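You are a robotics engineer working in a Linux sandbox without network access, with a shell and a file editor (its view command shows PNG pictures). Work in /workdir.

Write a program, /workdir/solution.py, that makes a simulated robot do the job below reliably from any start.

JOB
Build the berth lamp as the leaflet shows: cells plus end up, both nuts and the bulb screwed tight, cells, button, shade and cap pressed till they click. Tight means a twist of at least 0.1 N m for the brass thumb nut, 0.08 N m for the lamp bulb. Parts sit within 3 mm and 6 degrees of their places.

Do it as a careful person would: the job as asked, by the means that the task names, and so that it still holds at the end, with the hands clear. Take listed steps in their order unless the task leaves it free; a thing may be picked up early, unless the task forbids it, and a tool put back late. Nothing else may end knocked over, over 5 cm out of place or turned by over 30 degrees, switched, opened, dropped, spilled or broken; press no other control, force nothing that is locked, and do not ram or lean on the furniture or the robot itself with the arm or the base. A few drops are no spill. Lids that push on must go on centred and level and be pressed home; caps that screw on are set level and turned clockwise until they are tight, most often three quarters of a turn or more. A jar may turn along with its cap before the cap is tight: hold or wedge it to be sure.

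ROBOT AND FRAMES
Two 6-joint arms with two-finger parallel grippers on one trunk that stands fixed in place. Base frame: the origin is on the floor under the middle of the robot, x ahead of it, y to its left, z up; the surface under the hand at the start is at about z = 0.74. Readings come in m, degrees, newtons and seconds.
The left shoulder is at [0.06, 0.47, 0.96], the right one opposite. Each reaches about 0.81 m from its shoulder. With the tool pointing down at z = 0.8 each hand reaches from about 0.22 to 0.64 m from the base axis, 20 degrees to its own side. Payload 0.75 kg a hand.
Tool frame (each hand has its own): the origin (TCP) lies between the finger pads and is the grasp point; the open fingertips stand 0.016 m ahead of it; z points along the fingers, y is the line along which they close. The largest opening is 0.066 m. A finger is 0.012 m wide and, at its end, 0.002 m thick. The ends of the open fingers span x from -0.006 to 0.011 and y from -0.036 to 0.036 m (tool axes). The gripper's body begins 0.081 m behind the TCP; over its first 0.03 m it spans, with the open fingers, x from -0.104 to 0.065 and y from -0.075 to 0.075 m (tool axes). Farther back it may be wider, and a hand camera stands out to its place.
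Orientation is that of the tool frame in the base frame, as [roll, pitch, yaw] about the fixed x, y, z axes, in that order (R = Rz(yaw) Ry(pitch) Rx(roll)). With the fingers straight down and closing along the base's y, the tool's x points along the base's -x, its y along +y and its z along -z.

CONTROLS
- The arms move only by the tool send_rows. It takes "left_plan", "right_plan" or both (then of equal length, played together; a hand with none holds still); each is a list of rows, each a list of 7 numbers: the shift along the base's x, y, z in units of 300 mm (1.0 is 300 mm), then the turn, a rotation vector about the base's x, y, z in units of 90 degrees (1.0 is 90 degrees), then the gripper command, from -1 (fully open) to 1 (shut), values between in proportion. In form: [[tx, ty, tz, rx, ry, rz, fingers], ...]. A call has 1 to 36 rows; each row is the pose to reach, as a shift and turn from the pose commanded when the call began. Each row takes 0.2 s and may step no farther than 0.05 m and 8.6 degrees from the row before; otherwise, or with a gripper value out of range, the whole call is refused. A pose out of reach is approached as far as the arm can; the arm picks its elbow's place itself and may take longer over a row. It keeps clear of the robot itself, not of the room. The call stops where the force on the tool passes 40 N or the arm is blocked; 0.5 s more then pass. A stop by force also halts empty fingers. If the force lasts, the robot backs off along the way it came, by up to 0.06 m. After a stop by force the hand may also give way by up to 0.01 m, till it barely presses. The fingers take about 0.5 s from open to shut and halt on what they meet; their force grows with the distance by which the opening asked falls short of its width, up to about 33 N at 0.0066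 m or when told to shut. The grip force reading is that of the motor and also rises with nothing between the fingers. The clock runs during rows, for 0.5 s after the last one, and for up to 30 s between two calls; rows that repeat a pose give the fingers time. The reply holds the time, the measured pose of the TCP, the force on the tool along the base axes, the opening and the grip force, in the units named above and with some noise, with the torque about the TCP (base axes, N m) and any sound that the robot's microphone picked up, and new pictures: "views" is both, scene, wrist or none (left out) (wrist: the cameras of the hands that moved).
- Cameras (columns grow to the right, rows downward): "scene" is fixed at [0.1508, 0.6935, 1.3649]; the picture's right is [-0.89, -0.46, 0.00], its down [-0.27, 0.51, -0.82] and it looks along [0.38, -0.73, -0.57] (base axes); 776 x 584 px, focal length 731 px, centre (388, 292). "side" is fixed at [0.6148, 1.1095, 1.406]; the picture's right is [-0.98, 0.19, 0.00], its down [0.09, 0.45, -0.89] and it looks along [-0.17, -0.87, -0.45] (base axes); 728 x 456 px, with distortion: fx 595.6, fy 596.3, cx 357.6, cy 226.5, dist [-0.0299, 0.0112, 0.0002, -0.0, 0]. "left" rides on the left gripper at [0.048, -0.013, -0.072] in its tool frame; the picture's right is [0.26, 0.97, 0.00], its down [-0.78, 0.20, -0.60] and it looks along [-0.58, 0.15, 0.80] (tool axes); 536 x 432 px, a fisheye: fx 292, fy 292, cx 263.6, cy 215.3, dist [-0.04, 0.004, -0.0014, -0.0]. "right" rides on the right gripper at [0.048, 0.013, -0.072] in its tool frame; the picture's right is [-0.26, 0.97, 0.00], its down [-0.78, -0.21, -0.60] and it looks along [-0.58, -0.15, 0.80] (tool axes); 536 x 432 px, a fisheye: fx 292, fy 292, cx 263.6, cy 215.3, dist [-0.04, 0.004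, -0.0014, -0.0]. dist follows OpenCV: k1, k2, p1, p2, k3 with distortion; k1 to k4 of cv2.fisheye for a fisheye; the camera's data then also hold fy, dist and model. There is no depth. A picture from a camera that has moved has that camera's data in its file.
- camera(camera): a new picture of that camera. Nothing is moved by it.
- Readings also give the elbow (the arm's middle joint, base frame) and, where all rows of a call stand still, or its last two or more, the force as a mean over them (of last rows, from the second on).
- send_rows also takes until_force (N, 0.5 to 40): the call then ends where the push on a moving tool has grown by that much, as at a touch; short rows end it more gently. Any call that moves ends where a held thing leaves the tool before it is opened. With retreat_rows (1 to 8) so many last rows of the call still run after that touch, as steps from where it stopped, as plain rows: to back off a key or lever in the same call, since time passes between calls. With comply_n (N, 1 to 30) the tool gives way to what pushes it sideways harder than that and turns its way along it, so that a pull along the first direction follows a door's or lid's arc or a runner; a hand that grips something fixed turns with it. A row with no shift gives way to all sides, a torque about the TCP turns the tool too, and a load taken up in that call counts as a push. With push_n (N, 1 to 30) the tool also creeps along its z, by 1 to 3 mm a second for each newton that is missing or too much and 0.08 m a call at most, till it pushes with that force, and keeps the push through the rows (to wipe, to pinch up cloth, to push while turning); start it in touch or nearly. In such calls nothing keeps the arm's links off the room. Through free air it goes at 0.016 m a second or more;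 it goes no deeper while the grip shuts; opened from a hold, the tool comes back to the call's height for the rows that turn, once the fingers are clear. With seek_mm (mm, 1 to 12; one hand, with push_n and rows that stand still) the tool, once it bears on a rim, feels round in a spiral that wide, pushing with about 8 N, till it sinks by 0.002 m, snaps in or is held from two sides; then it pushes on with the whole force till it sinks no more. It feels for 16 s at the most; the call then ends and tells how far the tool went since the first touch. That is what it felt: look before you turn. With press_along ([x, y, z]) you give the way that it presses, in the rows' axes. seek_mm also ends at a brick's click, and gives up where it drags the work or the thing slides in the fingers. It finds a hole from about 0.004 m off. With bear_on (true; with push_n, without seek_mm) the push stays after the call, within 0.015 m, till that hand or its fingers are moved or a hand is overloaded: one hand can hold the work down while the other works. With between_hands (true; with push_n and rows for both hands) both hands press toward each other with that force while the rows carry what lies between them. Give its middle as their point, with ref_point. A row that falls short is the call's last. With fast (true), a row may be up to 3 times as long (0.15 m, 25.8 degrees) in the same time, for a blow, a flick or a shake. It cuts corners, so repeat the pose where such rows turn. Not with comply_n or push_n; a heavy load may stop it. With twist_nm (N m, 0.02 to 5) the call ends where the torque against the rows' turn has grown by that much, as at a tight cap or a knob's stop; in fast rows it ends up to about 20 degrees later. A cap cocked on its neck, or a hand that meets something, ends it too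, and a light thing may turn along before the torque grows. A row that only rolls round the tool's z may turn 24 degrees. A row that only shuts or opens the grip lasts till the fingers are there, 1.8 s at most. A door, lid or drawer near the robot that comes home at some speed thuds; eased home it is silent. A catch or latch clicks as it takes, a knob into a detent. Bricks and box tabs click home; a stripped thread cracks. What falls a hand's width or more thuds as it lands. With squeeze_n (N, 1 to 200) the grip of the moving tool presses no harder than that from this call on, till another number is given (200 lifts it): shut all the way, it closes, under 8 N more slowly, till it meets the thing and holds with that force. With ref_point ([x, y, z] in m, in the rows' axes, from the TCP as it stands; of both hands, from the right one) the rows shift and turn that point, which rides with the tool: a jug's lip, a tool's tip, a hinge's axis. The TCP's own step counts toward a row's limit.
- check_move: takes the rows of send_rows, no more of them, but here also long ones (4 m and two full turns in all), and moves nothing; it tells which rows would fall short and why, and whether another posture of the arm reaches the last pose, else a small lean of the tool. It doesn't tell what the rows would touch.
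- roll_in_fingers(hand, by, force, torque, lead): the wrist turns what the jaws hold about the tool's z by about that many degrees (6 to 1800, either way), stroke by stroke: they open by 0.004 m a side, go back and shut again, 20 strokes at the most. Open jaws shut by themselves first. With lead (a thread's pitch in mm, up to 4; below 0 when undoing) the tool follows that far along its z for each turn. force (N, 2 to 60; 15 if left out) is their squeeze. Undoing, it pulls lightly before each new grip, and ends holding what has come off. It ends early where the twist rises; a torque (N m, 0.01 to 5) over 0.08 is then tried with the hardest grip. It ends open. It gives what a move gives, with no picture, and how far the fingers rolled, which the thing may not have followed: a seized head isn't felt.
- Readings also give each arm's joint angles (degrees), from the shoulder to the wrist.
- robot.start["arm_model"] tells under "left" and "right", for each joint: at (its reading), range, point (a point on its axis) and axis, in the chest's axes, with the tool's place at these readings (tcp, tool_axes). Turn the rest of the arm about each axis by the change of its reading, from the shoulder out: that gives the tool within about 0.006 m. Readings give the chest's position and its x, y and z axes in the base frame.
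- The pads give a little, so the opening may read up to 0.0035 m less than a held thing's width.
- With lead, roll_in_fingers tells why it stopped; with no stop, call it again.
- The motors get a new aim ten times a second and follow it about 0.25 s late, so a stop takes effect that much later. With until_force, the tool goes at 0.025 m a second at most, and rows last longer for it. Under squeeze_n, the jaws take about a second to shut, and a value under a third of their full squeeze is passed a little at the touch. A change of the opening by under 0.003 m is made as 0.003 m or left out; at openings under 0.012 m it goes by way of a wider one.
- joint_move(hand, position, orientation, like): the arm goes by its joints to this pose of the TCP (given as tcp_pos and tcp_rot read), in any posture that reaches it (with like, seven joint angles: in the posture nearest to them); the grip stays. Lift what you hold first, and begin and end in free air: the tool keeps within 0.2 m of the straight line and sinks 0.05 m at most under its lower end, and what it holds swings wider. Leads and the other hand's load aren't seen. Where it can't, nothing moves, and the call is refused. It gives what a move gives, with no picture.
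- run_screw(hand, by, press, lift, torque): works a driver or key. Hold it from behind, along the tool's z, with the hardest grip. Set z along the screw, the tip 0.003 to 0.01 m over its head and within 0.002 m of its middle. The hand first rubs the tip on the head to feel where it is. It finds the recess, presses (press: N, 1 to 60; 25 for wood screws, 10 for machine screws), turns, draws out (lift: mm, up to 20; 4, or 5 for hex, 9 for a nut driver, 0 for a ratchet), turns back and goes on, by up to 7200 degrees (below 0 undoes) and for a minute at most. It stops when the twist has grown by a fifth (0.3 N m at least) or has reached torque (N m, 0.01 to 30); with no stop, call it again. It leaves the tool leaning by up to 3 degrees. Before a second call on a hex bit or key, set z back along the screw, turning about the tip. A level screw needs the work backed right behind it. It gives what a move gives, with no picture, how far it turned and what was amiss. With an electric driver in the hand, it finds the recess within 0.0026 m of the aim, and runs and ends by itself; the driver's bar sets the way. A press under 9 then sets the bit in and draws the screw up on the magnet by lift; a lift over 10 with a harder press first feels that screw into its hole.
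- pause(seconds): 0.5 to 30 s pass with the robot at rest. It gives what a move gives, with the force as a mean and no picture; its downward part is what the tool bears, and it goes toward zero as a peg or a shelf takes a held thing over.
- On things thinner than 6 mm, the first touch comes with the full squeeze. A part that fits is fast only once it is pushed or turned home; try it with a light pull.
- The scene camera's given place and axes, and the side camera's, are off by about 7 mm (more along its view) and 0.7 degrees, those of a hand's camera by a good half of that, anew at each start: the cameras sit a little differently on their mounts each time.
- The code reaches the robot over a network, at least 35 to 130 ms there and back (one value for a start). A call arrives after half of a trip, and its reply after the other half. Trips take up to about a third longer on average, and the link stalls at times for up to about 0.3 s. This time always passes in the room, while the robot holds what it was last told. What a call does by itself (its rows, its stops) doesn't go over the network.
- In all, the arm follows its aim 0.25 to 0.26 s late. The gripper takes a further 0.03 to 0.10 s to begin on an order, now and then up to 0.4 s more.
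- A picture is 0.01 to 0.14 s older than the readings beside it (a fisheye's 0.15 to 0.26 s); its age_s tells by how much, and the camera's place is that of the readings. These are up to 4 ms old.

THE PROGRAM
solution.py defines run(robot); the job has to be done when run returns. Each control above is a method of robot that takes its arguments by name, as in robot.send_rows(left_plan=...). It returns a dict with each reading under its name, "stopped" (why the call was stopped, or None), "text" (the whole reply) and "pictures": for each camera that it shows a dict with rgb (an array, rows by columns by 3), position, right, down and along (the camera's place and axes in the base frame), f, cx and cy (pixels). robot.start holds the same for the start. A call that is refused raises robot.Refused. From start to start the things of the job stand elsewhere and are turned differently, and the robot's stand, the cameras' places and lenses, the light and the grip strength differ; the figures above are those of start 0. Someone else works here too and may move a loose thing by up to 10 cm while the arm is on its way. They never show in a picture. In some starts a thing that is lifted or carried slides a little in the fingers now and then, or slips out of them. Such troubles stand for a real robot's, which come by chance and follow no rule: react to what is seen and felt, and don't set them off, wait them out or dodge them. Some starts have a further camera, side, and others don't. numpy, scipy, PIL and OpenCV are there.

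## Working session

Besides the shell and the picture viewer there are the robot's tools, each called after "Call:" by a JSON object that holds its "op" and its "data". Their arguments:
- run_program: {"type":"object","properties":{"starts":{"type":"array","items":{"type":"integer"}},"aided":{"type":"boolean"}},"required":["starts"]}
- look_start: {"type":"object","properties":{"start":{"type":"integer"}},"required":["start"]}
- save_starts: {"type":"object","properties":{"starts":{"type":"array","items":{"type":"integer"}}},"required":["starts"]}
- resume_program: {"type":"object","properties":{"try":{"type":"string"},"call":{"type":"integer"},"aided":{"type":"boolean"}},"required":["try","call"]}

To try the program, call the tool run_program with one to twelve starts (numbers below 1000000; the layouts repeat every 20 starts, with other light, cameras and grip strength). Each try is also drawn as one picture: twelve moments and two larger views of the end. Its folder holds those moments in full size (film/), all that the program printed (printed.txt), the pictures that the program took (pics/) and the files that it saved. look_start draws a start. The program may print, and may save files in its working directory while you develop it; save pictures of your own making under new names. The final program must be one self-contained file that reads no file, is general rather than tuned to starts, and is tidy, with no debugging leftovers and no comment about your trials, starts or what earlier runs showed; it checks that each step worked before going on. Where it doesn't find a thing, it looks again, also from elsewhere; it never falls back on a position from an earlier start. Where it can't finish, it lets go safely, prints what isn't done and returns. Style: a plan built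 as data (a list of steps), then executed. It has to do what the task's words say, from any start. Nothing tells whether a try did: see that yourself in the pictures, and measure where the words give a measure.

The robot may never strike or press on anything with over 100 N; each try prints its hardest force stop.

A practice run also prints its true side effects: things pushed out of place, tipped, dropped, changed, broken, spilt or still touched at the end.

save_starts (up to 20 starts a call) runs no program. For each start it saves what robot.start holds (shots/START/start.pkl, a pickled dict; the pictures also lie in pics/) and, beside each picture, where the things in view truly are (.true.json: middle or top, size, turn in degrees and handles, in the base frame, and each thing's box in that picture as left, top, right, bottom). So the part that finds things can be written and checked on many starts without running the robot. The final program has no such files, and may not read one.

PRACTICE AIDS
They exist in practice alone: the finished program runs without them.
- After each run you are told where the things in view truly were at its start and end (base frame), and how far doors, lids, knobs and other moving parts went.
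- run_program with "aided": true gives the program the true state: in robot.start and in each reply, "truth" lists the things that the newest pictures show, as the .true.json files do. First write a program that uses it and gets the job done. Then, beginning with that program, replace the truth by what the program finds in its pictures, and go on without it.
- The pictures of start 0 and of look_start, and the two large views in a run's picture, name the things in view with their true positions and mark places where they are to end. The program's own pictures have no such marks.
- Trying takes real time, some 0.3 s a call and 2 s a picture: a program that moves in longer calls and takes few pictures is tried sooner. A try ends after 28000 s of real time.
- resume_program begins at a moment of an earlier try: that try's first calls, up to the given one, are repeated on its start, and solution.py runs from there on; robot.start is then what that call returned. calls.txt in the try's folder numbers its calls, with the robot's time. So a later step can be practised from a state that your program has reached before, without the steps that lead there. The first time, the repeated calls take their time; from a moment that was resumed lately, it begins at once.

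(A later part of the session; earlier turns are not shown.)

```bash
cd /workdir; ls; ls src tools exp runs; wc -l src/*.py; cat tools/build.sh
```

```text
exp
out
pics
runs
shots
solution.py
src
start0
tools
exp:
e2.py
e3.py
e4.py
e5.py

runs:
002_start11
003_start1
004_start1
005_start0
005_start9
006_start0
006_start1
006_start2
006_start3
007_start0
007_start1

src:
a_geom.py
b_models.py
b_models0.py
c_view.py
c_view0.py
d_arm.py
e_bench.py
k0.py
palette.py
z_dev.py

tools:
an1.py
an10.py
an2.py
an3.py
an4.py
an5.py
an6.py
an7.py
an8.py
an9.py
build.sh
bundle.py
crop.py
dev.py
kin0.py
mont.py
ortho.py
pal.py
pal1.py
pal2.py
  278 src/a_geom.py
   49 src/b_models.py
   21 src/b_models0.py
  273 src/c_view.py
   40 src/c_view0.py
  251 src/d_arm.py
   58 src/e_bench.py
   77 src/k0.py
   28 src/palette.py
   92 src/z_dev.py
 1167 total
#!/bin/bash
# build.sh            -> final program ; build.sh dev [exp.py] -> with the dev harness
cd /workdir
F="src/a_geom.py src/b_models.py src/palette.py src/c_view.py src/d_arm.py src/e_bench.py $(ls src/[f-y]_*.py 2>/dev/null)"
if [ "$1" = dev ]; then cat $F src/z_dev.py $2 > solution.py; else cat $F > solution.py; fi
python -c "import ast;ast.parse(open('solution.py').read())"
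```

```bash
cd /workdir; cat src/a_geom.py src/b_models.py
```

```text
"""Builds the berth lamp with two arms, guided by pictures and by touch.

Every part has a solid model. Fitting the models' edges to the pictures tells where the
parts are, and also where the hands truly are, which the motors report only roughly.
"""
import copy
import itertools

import cv2
import numpy as np
from scipy.linalg import block_diag
from scipy.spatial import ConvexHull
from scipy.spatial.transform import Rotation

MM = 0.001
DEG = np.pi / 180
EX, EY, EZ = np.eye(3)


# ---------------------------------------------------------------- poses

def unit(v):
    v = np.asarray(v, float)
    return v / (np.linalg.norm(v, axis=-1, keepdims=True) + 1e-12)


def norm(v):
    return float(np.linalg.norm(v))


def turn(vector):
    return cv2.Rodrigues(np.asarray(vector, float))[0]


def turn_vector(matrix):
    sine = (matrix - matrix.T)[[2, 0, 1], [1, 2, 0]] / 2
    cosine = (np.trace(matrix) - 1) / 2
    if cosine < -0.9:
        return Rotation.from_matrix(matrix).as_rotvec()
    return sine * (np.arctan2(norm(sine), cosine) / (norm(sine) + 1e-30))


def turn_onto(a, b):
    """The least turn that takes direction a to direction b."""
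    a, b = unit(a), unit(b)
    axis = np.cross(a, b)
    if norm(axis) < 1e-9 and a @ b < 0:
        axis = 1e-9 * unit(np.cross(a, EX if abs(a[0]) < 0.9 else EY))
    return turn(axis / max(norm(axis), 1e-15) * np.arctan2(norm(axis), a @ b))


def angle_between(a, b):
    return float(np.arccos(np.clip(unit(a) @ unit(b), -1, 1)))


def wrap(angle):
    return (angle + np.pi) % (2 * np.pi) - np.pi


def heading(angle):
    return np.array([np.cos(angle), np.sin(angle), 0.0])


def azimuth(v):
    return float(np.arctan2(v[1], v[0]))


def pose(position=(0, 0, 0), rotation=None):
    T = np.eye(4)
    T[:3, 3] = position
    if rotation is not None:
        T[:3, :3] = rotation
    return T


def inverse(T):
    return pose(-T[:3, :3].T @ T[:3, 3], T[:3, :3].T)


def apply(T, points):
    return np.asarray(points, float) @ T[:3, :3].T + T[:3, 3]


def shifted(T, by):
    return pose(T[:3, 3] + by, T[:3, :3])


def nudged(T, step):
    """T after a shift and a turn about its own origin, both in the parent's axes."""
    T = np.array(T)
    T[..., :3, :3] = turn(step[3:]) @ T[..., :3, :3]
    T[..., :3, 3] += step[:3]
    return T


def difference(A, B):
    """The step that nudges B into A."""
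    return np.r_[A[:3, 3] - B[:3, 3], turn_vector(A[:3, :3] @ B[:3, :3].T)]


def skew(v):
    return np.array([[0, -v[2], v[1]], [v[2], 0, -v[0]], [-v[1], v[0], 0]])


# ---------------------------------------------------------------- solids

GREY, MAT, WOOD, BLUE, GREEN, WHITE, CREAM, BRASS, DARK, STEEL, ANY = range(11)


def slab_span(origin, direction, low, high):
    d = np.where(np.abs(direction) < 1e-12, 1e-12, direction)
    a, b = (low - origin) / d, (high - origin) / d
    return np.minimum(a, b), np.maximum(a, b)


class Solid:
    def moved(self, by):
        twin = copy.copy(self)
        twin.at, twin.centre, twin.bores = self.at + by, self.centre + by, [bore.moved(by) for bore in self.bores]
        return twin


class Lathe(Solid):
    """A convex solid of revolution about z; profile: (radius, z) in mm, from below."""

    def __init__(self, profile, colour, at=(0, 0), bores=(), creases=False):
        self.profile = np.array(profile, float) * MM
        self.at = np.array([at[0], at[1], 0.0]) * MM
        self.colour, self.bores, self.creases = colour, bores, creases
        radii, heights = self.profile.T
        self.slopes = np.diff(radii) / np.diff(heights)
        self.centre = self.at + EZ * (heights[0] + heights[-1]) / 2
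        self.reach = float(np.hypot(radii, heights - self.centre[2]).max())

    def span(self, origin, rays):
        """Where rays enter and leave the solid, and the normal where they enter."""
        o = origin - self.at
        near, far = np.full(len(rays), np.inf), np.full(len(rays), -np.inf)
        normal = np.zeros((len(rays), 3))
        flat, across = (rays[:, :2] ** 2).sum(1), rays[:, :2] @ o[:2]
        for (r0, z0), (_, z1), k in zip(self.profile, self.profile[1:], self.slopes):
            s0, s1 = slab_span(o[2], rays[:, 2], z0, z1)
            r, rate = r0 + k * (o[2] - z0), k * rays[:, 2]
            a, b, c = flat - rate ** 2, across - r * rate, o[:2] @ o[:2] - r * r
            a = np.where(np.abs(a) < 1e-12, 1e-12, a)
            root = b * b - a * c
            t0, t1 = (-b - np.sqrt(np.abs(root))) / a, (-b + np.sqrt(np.abs(root))) / a
            t0 = np.where((a < 0) & (rate < 0), -np.inf, t0)
            t1 = np.where((a < 0) & (rate > 0), np.inf, t1)
            enter, leave = np.maximum(t0, s0), np.minimum(t1, s1)
            hit = (enter < leave) & (root > 0)
            first = hit & (enter < near)
            near[first], far[hit] = enter[first], np.maximum(far, leave)[hit]
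            side = unit(np.c_[unit(o[:2] + rays[first, :2] * enter[first, None]), np.full(first.sum(), -k)])
            normal[first] = np.where((t0 > s0)[first, None], side, -np.sign(rays[first, 2:]) * EZ)
        return near, far, normal

    def circle(self, index, spacing):
        r, z = self.profile[index]
        count = int(np.clip(2 * np.pi * r / spacing, 12, 90))
        angles = (np.arange(count) + 0.5) * 2 * np.pi / count
        out = np.c_[np.cos(angles), np.sin(angles), np.zeros(count)]
        return self.at + r * out + z * EZ, np.cross(EZ, out), out

    def edges(self, eye, spacing):
        """Points and tangents of the outline and of the sharp edges, as seen from eye."""
        found = []
        last = len(self.profile) - 1
        for i in range(last + 1):
            points, tangents, out = self.circle(i, spacing)
            below = -EZ if i == 0 else out - self.slopes[i - 1] * EZ
            above = EZ if i == last else out - self.slopes[i] * EZ
            lit = [((eye - points) * n).sum(1) > 0 for n in (below, above)]
            keep = (lit[0] | lit[1]) if self.creases or i in (0, last) else (lit[0] != lit[1])
            found.append((points, tangents, keep))
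        o = eye - self.at
        for (r0, z0), (r1, z1), k in zip(self.profile, self.profile[1:], self.slopes):
            cosine = (r0 + k * (o[2] - z0)) / (np.hypot(o[0], o[1]) + 1e-9)
            for sign in (-1, 1):
                out = heading(azimuth(o) + sign * np.arccos(np.clip(cosine, -1, 1)))
                found.append(line_points(self.at + r0 * out + z0 * EZ, self.at + r1 * out + z1 * EZ,
                                         spacing, abs(cosine) < 1))
        return found


def line_points(a, b, spacing, keep):
    count = int(np.clip(round(norm(b - a) / spacing), 1, 70))
    points = a + (b - a) * ((np.arange(count) + 0.5) / count)[:, None]
    return points, np.tile(unit(b - a), (count, 1)), np.full(count, keep)


class Hull(Solid):
    """A convex solid with flat faces; corners in mm."""

    def __init__(self, corners, colour, bores=()):
        self.corners = np.array(corners, float) * MM
        self.colour, self.bores, self.at = colour, bores, np.zeros(3)
        hull = ConvexHull(self.corners)
        self.planes = np.unique(hull.equations.round(7), axis=0)
        self.centre = (self.corners.min(0) + self.corners.max(0)) / 2
        self.reach = float(np.linalg.norm(self.corners - self.centre, axis=1).max())
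        lines = {}
        for i, (face, others) in enumerate(zip(hull.simplices, hull.neighbors)):
            for k, j in enumerate(others):
                normals = hull.equations[[i, j], :3]
                if normals[0] @ normals[1] < 0.9995:
                    lines[tuple(sorted(np.delete(face, k)))] = normals
        self.lines = sorted(lines.items())

    def span(self, origin, rays):
        rate = rays @ self.planes[:, :3].T
        rate[np.abs(rate) < 1e-12] = 1e-12
        t = -(self.planes[:, :3] @ (origin - self.at) + self.planes[:, 3]) / rate
        entries = np.where(rate < 0, t, -np.inf)
        near, far = entries.max(1), np.where(rate > 0, t, np.inf).min(1)
        return np.where(near < far, near, np.inf), far, self.planes[entries.argmax(1), :3]

    def edges(self, eye, spacing):
        corners = self.corners + self.at
        return [line_points(corners[i], corners[j], spacing, (normals @ (eye - corners[i]) > 0).any())
                for (i, j), normals in self.lines]


def rod(radius, low, high, colour, at=(0, 0), bores=()):
    return Lathe([(radius, low), (radius, high)], colour, at, bores)


def prism(outline, low, high, colour, bores=()):
    return Hull([(x, y, z) for x, y in outline for z in (low, high)], colour, bores)


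def block(length, width, low, high, colour, at=(0, 0), bores=()):
    outline = [(at[0] + a * length / 2, at[1] + b * width / 2) for a in (-1, 1) for b in (-1, 1)]
    return prism(outline, low, high, colour, bores)


def solid_edges(solids, eye, spacing):
    """Points, tangents, a may-be-seen flag and the solid's id along all edges of these solids."""
    found = []
    for solid in solids:
        edges = solid.edges(eye, spacing)
        for bore in solid.bores:
            edges += [(*bore.circle(end, spacing)[:2], True) for end in (0, -1)]
        found += [(p, t, np.broadcast_to(keep, len(p)), np.full(len(p), id(solid))) for p, t, keep in edges]
    return [np.concatenate(column) for column in zip(*found)]


def cast(bodies, eye, rays):
    """What rays from eye meet first: range, colour, upward part of the normal, body's index, solid's id."""
    depth, colour, upward = np.full(len(rays), np.inf), np.full(len(rays), ANY), np.zeros(len(rays))
    owner, which = np.full(len(rays), -1), np.zeros(len(rays), np.int64)
    for number, body in enumerate(bodies):
        origin, local = apply(inverse(body.pose), eye), rays @ body.pose[:3, :3]
        for solid in body.solids:
            towards = solid.centre - origin
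            along = local @ towards
            index = np.flatnonzero((towards @ towards - along ** 2 < solid.reach ** 2) & (along > -solid.reach))
            if not len(index):
                continue
            near, far, normal = solid.span(origin, local[index])
            shade, up = np.full(len(index), solid.colour), normal @ body.pose[2, :3]
            for bore in solid.bores:
                enter, leave, _ = bore.span(origin, local[index])
                inside = np.isfinite(near) & (enter <= near + 1e-6) & (leave > near)
                near = np.where(inside, np.where(leave < far - 1e-6, leave, np.inf), near)
                shade[inside], up[inside] = bore.colour, 0
            first = (near > 0) & (near < depth[index])
            index = index[first]
            depth[index], colour[index], upward[index] = near[first], shade[first], up[first]
            owner[index], which[index] = number, id(solid)
    return depth, colour, upward, owner, which


class Body:
    """Solids at a pose."""

    def __init__(self, solids, at):
        self.solids, self.pose = solids, at


# ---------------------------------------------------------------- models (mm)

TABLE_Z, BOARD_Z = 0.740, 0.752
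TABLE = [block(1000, 1600, -10, 0, MAT)]
RACK_HOLES = [(-80, 124), (-80, 160), (-80, 196)]
RING = (-80, -125)
BOARD = [block(250, 600, -12, -0.4, WOOD), block(238.8, 589, -1, 0, GREY),
         block(26, 100, 0, 14, WOOD, RACK_HOLES[1], [rod(7.6, 3, 14, WOOD, hole) for hole in RACK_HOLES]),
         rod(15, 0, 13.5, WOOD, RING, [rod(7.5, 1, 13.5, WOOD, RING)])]

WELLS = [(26, 0), (0, 0), (-26, 0)]
POSTS = [(0, 40), (0, -40)]
PIN = (-77, 0)
FOOT = [Lathe([(59, 0), (61.8, 2.5), (61.8, 16.8), (60.8, 18)], BLUE),
        rod(60.8, 18, 23.2, BLUE, bores=[rod(56.7, 18.05, 23.2, BLUE)]), rod(56.71, 17, 18.06, BLUE),
        block(36.5, 35, 0, 15.8, BLUE, (-73.25, 0)), rod(2.1, 15.8, 28, STEEL, PIN),
        block(72, 20, 18, 26.2, DARK, bores=[rod(7.15, 18.2, 26.2, DARK, well) for well in WELLS]),
        *[rod(4.66, 18, 58.8, BRASS, post) for post in POSTS], *[rod(2.5, 58.8, 72, BRASS, post) for post in POSTS]]

PLATE = [prism([(a * x, b * y) for x, y in ((12, 48), (38, 12)) for a in (-1, 1) for b in (-1, 1)], 0, 2.8, GREEN,
               [rod(3.1, 0, 2.8, DARK, post) for post in POSTS]),
         rod(10.45, 2.8, 16.9, WHITE, bores=[rod(7.1, 4, 16.9, DARK)])]
CELL = [rod(6.95, 0, 37.6, GREEN), rod(6.95, 37.6, 48.4, WHITE), rod(2.7, 48.4, 50.2, STEEL)]
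NUT = [rod(7, 0, 3.8, BRASS, bores=[rod(2.8, 0, 3.8, DARK)]),
       rod(8.9, 3.8, 24, BRASS)]
BULB = [rod(6.6, 0, 15.2, STEEL), Lathe([(6.7, 15.2), (12.5, 21.3), (12.5, 44.4), (8.8, 51.3), (1, 55)], CREAM)]
BUTTON = [Lathe([(9.9, 0), (9.9, 14.5), (8.5, 16)], DARK)]
SHADE = [Lathe([(56, 0), (56, 81.5), (50.3, 95.6), (36.6, 105.7), (21, 110)], WHITE),
         rod(21, 110, 126, WHITE, bores=[rod(17.8, 111, 126, STEEL)])]
CAP = [Lathe([(24.9, 0), (24.9, 15.2), (15, 19), (1, 21)], BLUE)]


def finger(sign):
    """A finger with its inner edge at y = 0: the wedge, and the knuckle that hides things from the camera."""
    wedge = [(-1.3, 0.08, 16.3), (8.8, 0.08, 16.3), (-1.3, 1.43, 16.3), (8.8, 1.43, 16.3),
             (15.4, 3.44, -18.7), (15.4, 18.3, -18.7), (-26.2, 6.9, -54.7), (-26.2, 16, -54.7)]
    side = [(15, -17), (22, -21), (29, -27), (33, -37), (31, -47), (27, -81), (-24, -81), (-24, -55)]
    knuckle = [(x, y, z) for x, z in side for y in (0.096 * (16 - max(z, -55)), 27)]
    return [Hull([(x, sign * y, z) for x, y, z in corners], colour)
            for corners, colour in ((wedge, DARK), (knuckle, ANY))]


FINGERS = {sign: finger(sign) for sign in (1, -1)}


def fingers(gap):
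    return [solid.moved(sign * gap / 2 * EY) for sign in FINGERS for solid in FINGERS[sign]]
```

```bash
cd /workdir; cat src/c_view.py; head -c 2500 src/palette.py
```

```text
# ---------------------------------------------------------------- pictures

def colour_features(rgb):
    """Red and blue against green, and brightness against the board's grey, all as logarithms."""
    logs = np.log(np.maximum(rgb, 0) + 0.06)
    return np.stack([logs[..., 0] - logs[..., 1], logs[..., 2] - logs[..., 1], logs.max(-1)], -1)


def palette_table():
    """How well each of 64 by 64 by 64 white-balanced colours suits each material (0 to 1)."""
    levels = (np.arange(64, dtype=np.float32) / 44) ** 2
    features = colour_features(np.stack(np.meshgrid(levels, levels, levels, indexing='ij'), -1).reshape(-1, 3))
    odds = np.zeros((ANY + 1, len(features)), np.float32)
    for colour, middle, scatter in PALETTE:
        away = (((features - np.float32(middle)) / np.float32(scatter)) ** 2).sum(1)
        np.maximum(odds[colour], 1 / (1 + (away / 7) ** 3), out=odds[colour])
    odds[ANY] = 0.6
    return odds


ODDS = palette_table()


class View:
    """One picture with its lens and the camera's pose."""

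    def __init__(self, picture, grey=None):
        self.rgb = np.asarray(picture['rgb'], np.float32)
        self.size = np.array(self.rgb.shape[1::-1])
        self.focal = np.array([picture['f'], picture.get('fy', picture['f'])])
        self.middle = np.array([picture['cx'], picture['cy']])
        self.fisheye = picture.get('model') == 'fisheye'
        self.bend = np.asarray(picture.get('dist', [0, 0]), float)[:4 if self.fisheye else 2]
        axes = np.array([picture['right'], picture['down'], picture['along']]).T
        self.pose = pose(picture['position'], Rotation.from_matrix(axes).as_matrix())
        self.riders = []
        self.balance(np.array([1, 1.03, 1]) * (135 if self.fisheye else 112) if grey is None else grey)

    def balance(self, grey):
        self.grey = np.asarray(grey, np.float32)
        self.image = cv2.GaussianBlur(self.rgb, (0, 0), 0.6) / self.grey
        levels = np.minimum(np.sqrt(self.image) * 44 + 0.5, 63).astype(np.int32)
        self.codes = levels[..., 0] << 12 | levels[..., 1] << 6 | levels[..., 2]

    def grid(self, pitch):
        pixels = np.mgrid[pitch // 2:self.size[0]:pitch, pitch // 2:self.size[1]:pitch].reshape(2, -1).T
        return pixels[self.shows(pixels)]

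    def rebalance(self, bodies):
        """Sets the white balance by where the board's top and the table should show."""
        pixels = self.grid(14)
        colours = self.cast(bodies, pixels)[1]
        greys = self.rgb[pixels[:, 1], pixels[:, 0]] / np.where((colours == MAT)[:, None], MAT_TO_GREY, 1) + 1
        away = np.abs(colour_features(greys / self.grey) * [1, 1, 0.25]).max(1)
        usable = np.isin(colours, (GREY, MAT)) & (away < 0.15)
        if usable.sum() > 20:
            greys = greys[usable]
            self.balance(np.median(greys / greys[:, 1:2], 0) * np.median(greys[:, 1]))

    @property
    def eye(self):
        return self.pose[:3, 3]

    def stretch(self, r):
        return 1 + sum(k * r ** (2 * i + 2) for i, k in enumerate(self.bend))

    def project(self, points):
        local = apply(inverse(self.pose), points)
        off = np.hypot(local[..., 0], local[..., 1]) + 1e-12
        angle = np.minimum(np.arctan2(off, local[..., 2]), 1.4 if self.fisheye else 1.0)
        r = angle if self.fisheye else np.tan(angle)
        return local[..., :2] * (r * self.stretch(r) / off)[..., None] * self.focal + self.middle

    def rays(self, pixels):
        flat = (np.asarray(pixels, float) - self.middle) / self.focal
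        r = seen = np.linalg.norm(flat, axis=-1, keepdims=True) + 1e-12
        for _ in range(6):
            r = seen / self.stretch(r)
        angle = r if self.fisheye else np.arctan(r)
        return np.concatenate([flat / seen * np.sin(angle), np.cos(angle)], -1) @ self.pose[:3, :3].T

    def on_level(self, pixels, z):
        """Where the rays of these pixels pass the height z."""
        rays = self.rays(pixels)
        return self.eye + rays * ((z - self.eye[2]) / np.minimum(rays[..., 2:], -1e-3))

    def shows(self, pixels, margin=3):
        inside = ((pixels >= margin) & (pixels <= self.size - 1 - margin)).all(-1)
        if self.fisheye:
            inside &= np.linalg.norm(pixels - self.middle, axis=-1) < 1.05 * self.focal[0] - margin
        return inside

    def suits(self, pixels, colours):
        """How well the picture suits these materials at these pixels."""
        x, y = (np.clip(np.rint(pixels[..., k]), 0, self.size[k] - 1).astype(int) for k in (0, 1))
        return ODDS[colours, self.codes[y, x]]

    def cast(self, bodies, pixels):
        riders = [Body(rider.solids, self.pose @ rider.pose) for rider in self.riders]
        return cast(list(bodies) + riders, self.eye, self.rays(pixels))


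class Outline:
    """The edges of some bodies that a view should show, and the materials on their two sides."""

    SIDE = 1.3

    def __init__(self, view, bodies, others=(), spacing=6.0):
        self.view, self.bodies = view, bodies
        found = []
        for number, body in enumerate(bodies):
            eye = apply(inverse(body.pose), view.eye)
            nearest = max(min(norm(s.centre - eye) for s in body.solids), 0.05)
            p, t, keep, solid = solid_edges(body.solids, eye, max(spacing * nearest / view.focal[0], 1.2 * MM))
            found.append((apply(body.pose, p[keep]), t[keep] @ body.pose[:3, :3].T, np.full(keep.sum(), number),
                          solid[keep], np.flatnonzero(keep)))
        points, tangents, owner, solid, source = (np.concatenate(column) for column in zip(*found))
        pixels = view.project(points)
        along = view.project(points + 1e-4 * tangents) - pixels
        keep = view.shows(pixels, 4)
        points, pixels, owner, solid, source = points[keep], pixels[keep], owner[keep], solid[keep], source[keep]
        normals = unit(along[keep]) @ np.array([[0, 1], [-1, 0]])
        distance = np.linalg.norm(points - view.eye, axis=1)
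        sides = np.concatenate([pixels - self.SIDE * normals, pixels + self.SIDE * normals])
        depth, colour, upward, met, which = (a.reshape(2, -1) for a in view.cast([*bodies, *others], sides))
        behind = depth > distance - 1.5 * MM - 4 * distance / view.focal[0]
        own = (which == solid) & (met == owner)
        seen = own.any(0) & (own | behind).all(0) & behind.any(0)
        rise = np.where(colour[0] == colour[1], np.round(upward[1] - upward[0]), 0)
        keep = seen & ((colour[0] != colour[1]) | (rise != 0))
        self.owner, self.source, self.normals = owner[keep], source[keep], normals[keep]
        self.colours, self.rise = colour[:, keep], np.sign(rise[keep])
        self.local = points[keep]
        for number, body in enumerate(bodies):
            self.local[self.owner == number] = apply(inverse(body.pose), self.local[self.owner == number])

    def keep(self, index):
        self.owner, self.normals, self.rise = self.owner[index], self.normals[index], self.rise[index]
        self.local, self.colours = self.local[index], self.colours[:, index]

    def points(self):
        poses = np.array([body.pose for body in self.bodies])[self.owner]
        return np.einsum('nij,nj->ni', poses[:, :3, :3], self.local) + poses[:, :3, 3]

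    def linearise(self, movers):
        """The edge pixels, and how they move (x, y by 6 numbers a mover) as the movers are nudged."""
        points = self.points()
        pixels = self.view.project(points)
        slope = np.stack([self.view.project(points + 1e-5 * axis) - pixels for axis in np.eye(3)], -1) / 1e-5
        rates = np.zeros((len(points), 2, 6 * len(movers)))
        for k, mover in enumerate(movers):
            share = -np.ones(len(points)) if mover is self.view else np.array(
                [body is mover for body in self.bodies], float)[self.owner]
            lever = (points - mover.pose[:3, 3])[:, None]
            rates[:, :, 6 * k:6 * k + 6] = share[:, None, None] * np.concatenate([slope, np.cross(lever, slope)], -1)
        return pixels, rates

    def agreement(self, pixels, side):
        """How well the materials beside these pixels suit the edges."""
        before = self.view.suits(pixels - side * self.normals, self.colours[0])
        return before * self.view.suits(pixels + side * self.normals, self.colours[1])

    def search(self, pixels, reach):
        """Looks across each edge for the step between its materials: its offset and a trust in it."""
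        steps = np.arange(-reach - 2, reach + 2.01, 0.5)
        line = (pixels + steps[:, None, None] * self.normals).astype(np.float32)
        rgb = cv2.remap(self.view.image, line[..., 0], line[..., 1], cv2.INTER_LINEAR, borderMode=cv2.BORDER_REPLICATE)
        change = rgb[5:-3] - rgb[3:-5]
        slope = np.linalg.norm(change, axis=-1)
        contrast = slope / (0.15 + rgb[4:-4].max(-1))
        suits = self.view.suits(line[:-8], self.colours[0]) * self.view.suits(line[8:], self.colours[1])
        suits = suits * (change.sum(-1) * self.rise >= 0)
        peak = (slope >= np.roll(slope, 1, 0)) & (slope >= np.roll(slope, -1, 0))
        peak[[0, -1]] = False
        trust = peak * suits * contrast ** 2 / (contrast ** 2 + 0.06 ** 2)
        best = (trust * np.sqrt(contrast) / (1 + (steps[4:-4, None] / reach) ** 2)).argmax(0)
        best, column = np.clip(best, 1, len(slope) - 2), np.arange(len(pixels))
        a, b, c = (slope[best + k, column] for k in (-1, 0, 1))
        fine = np.clip(0.5 * (a - c) / np.minimum(a - 2 * b + c, -1e-6), -0.5, 0.5)
        return steps[4:-4][best] + 0.5 * fine, trust[best, column]


class Fit:
    """Nudges cameras and bodies till the bodies' edges lie on the pictures' edges.

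    free maps each view or body that may move to the covariance of its pose.
    """

    EDGE_NOISE = 1.2

    def __init__(self, views, bodies, free, others=(), spacing=6.0):
        self.views, self.bodies, self.others, self.spacing = views, bodies, others, spacing
        self.movers = list(free)
        self.first = [mover.pose.copy() for mover in self.movers]
        self.prior = np.zeros((6 * len(free),) * 2)
        for k, covariance in enumerate(free.values()):
            self.prior[6 * k:6 * k + 6, 6 * k:6 * k + 6] = covariance + 1e-12 * np.eye(6)
        self.evidence = np.zeros_like(self.prior)
        self.hits, self.edges = np.zeros(len(bodies)), np.zeros(len(bodies))

    def outlines(self):
        outlines = [Outline(view, self.bodies, self.others, self.spacing) for view in self.views]
        return [outline for outline in outlines if len(outline.owner)]

    def offset(self):
        return np.concatenate([difference(m.pose, T) for m, T in zip(self.movers, self.first)])

    def nudge(self, step):
        for k, mover in enumerate(self.movers):
            mover.pose = nudged(mover.pose, step[6 * k:6 * k + 6])

    def roughly(self, draws=700, rounds=5):
        """Draws poses from the prior, and again around the best ones, by the materials alone."""
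        random = np.random.default_rng(1)
        samples = []
        for outline in self.outlines():
            outline.keep(random.permutation(np.flatnonzero(outline.rise == 0))[:250])
            samples.append((outline, *outline.linearise(self.movers)))
        if not sum(len(pixels) for _, pixels, _ in samples):
            return self
        root = np.linalg.cholesky(self.prior)
        elite = np.zeros((1, len(root)))
        for k in range(rounds):
            width = 1.2 * 0.5 ** k
            trials = elite[random.integers(len(elite), size=draws)] + width * random.normal(size=(draws, len(root)))
            trials = np.vstack([elite, trials])
            score = -0.3 * (trials ** 2).sum(1)
            for outline, pixels, rates in samples:
                moved = pixels + np.einsum('nij,mj->mni', rates @ root, trials, optimize=True)
                score += sum(outline.agreement(moved, side).sum(1) for side in (2, 2 + 8 * width / 1.2))
            elite = trials[np.argsort(-score)[:12]]
        self.nudge(root @ elite[0])
        return self

    def finely(self, reaches=(8, 5, 3, 2)):
        for k, reach in enumerate(reaches):
            if k % 2 == 0 or k == len(reaches) - 1:
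                outlines = self.outlines()
            found = []
            for outline in outlines:
                pixels, rates = outline.linearise(self.movers)
                found.append((np.einsum('ni,nij->nj', outline.normals, rates), *outline.search(pixels, reach),
                              outline.owner))
            if not found:
                return self
            rows, offsets, trust, owner = map(np.concatenate, zip(*found))
            step, information = np.zeros(len(self.prior)), np.linalg.inv(self.prior)
            for scale in np.geomspace(reach, max(0.22 * reach, 0.5), 6):
                weight = trust / (1 + ((offsets - rows @ step) / scale) ** 2) ** 2
                self.evidence = (rows.T * weight) @ rows / self.EDGE_NOISE ** 2
                pull = (rows.T * weight) @ offsets / self.EDGE_NOISE ** 2 - information @ self.offset()
                step = np.linalg.solve(self.evidence + information, pull)
            self.nudge(step)
        good = (trust > 0.25) & (np.abs(offsets - rows @ step) < 1.0)
        self.hits = np.bincount(owner, good, len(self.bodies))
        self.edges = np.bincount(owner, minlength=len(self.bodies))
        return self

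    @property
    def share(self):
        """The share of the edges that the pictures confirm."""
        return self.hits.sum() / max(self.edges.sum(), 10)

    def covariance(self, mover):
        k = 6 * self.movers.index(mover)
        return np.linalg.inv(self.evidence + np.linalg.inv(self.prior))[k:k + 6, k:k + 6]


def spread(shift, angle):
    """A pose's covariance from its scatter in mm and degrees (one number or one an axis)."""
    return np.diag(np.r_[np.ones(3) * shift * MM, np.ones(3) * angle * DEG] ** 2)
MAT_TO_GREY = np.array([0.64, 0.79, 0.62])
PALETTE = [
    (GREY, (-0.00, -0.00, -0.32), (0.031, 0.039, 0.24)),
    (GREY, (-0.00, 0.00, 0.06), (0.031, 0.039, 0.24)),
    (MAT, (-0.17, -0.22, -0.53), (0.031, 0.039, 0.24)),
    (MAT, (-0.19, -0.22, -0.16), (0.031, 0.039, 0.24)),
    (WOOD, (0.23, -0.51, -0.54), (0.070, 0.150, 0.27)),
    (WOOD, (0.25, -0.45, 0.13), (0.035, 0.047, 0.24)),
    (WOOD, (0.21, -0.36, 0.17), (0.034, 0.057, 0.24)),
    (BLUE, (-0.40, 0.47, -0.43), (0.105, 0.070, 0.27)),
    (BLUE, (-0.33, 0.44, 0.23), (0.075, 0.055, 0.24)),
    (BLUE, (-0.46, 0.53, 0.26), (0.057, 0.042, 0.24)),
    (GREEN, (-0.52, -0.43, -0.19), (0.171, 0.096, 0.28)),
    (GREEN, (-0.92, -0.56, -0.08), (0.055, 0.039, 0.24)),
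    (GREEN, (-0.77, -0.50, -0.15), (0.073, 0.039, 0.24)),
    (WHITE, (-0.05, -0.17, -0.19), (0.076, 0.041, 0.24)),
    (WHITE, (0.04, -0.08, 0.16), (0.031, 0.039, 0.24)),
    (WHITE, (0.03, -0.04, 0.57), (0.031, 0.039, 0.24)),
    (CREAM, (0.05, -0.23, -0.02), (0.031, 0.044, 0.39)),
    (CREAM, (0.05, -0.16, 0.53), (0.031, 0.039, 0.24)),
    (BRASS, (-0.20, -0.11, -0.85), (0.135, 0.161, 0.24)),
    (BRASS, (0.08, -0.52, -0.67), (0.073, 0.271, 0.24)),
    (BRASS, (0.21, -0.70, -0.11), (0.063, 0.217, 0.47)),
    (DARK, (-0.01, -0.11, -1.63), (0.083, 0.102, 0.48)),
    (DARK, (0.01, -0.08, -1.46), (0.044, 0.053, 0.24)),
    (STEEL, (0.01, -0.15, -0.63), (0.065, 0.050, 0.25)),
    (STEEL, (0.04, -0.09, -0.13), (0.031, 0.050, 0.24)),
]
```

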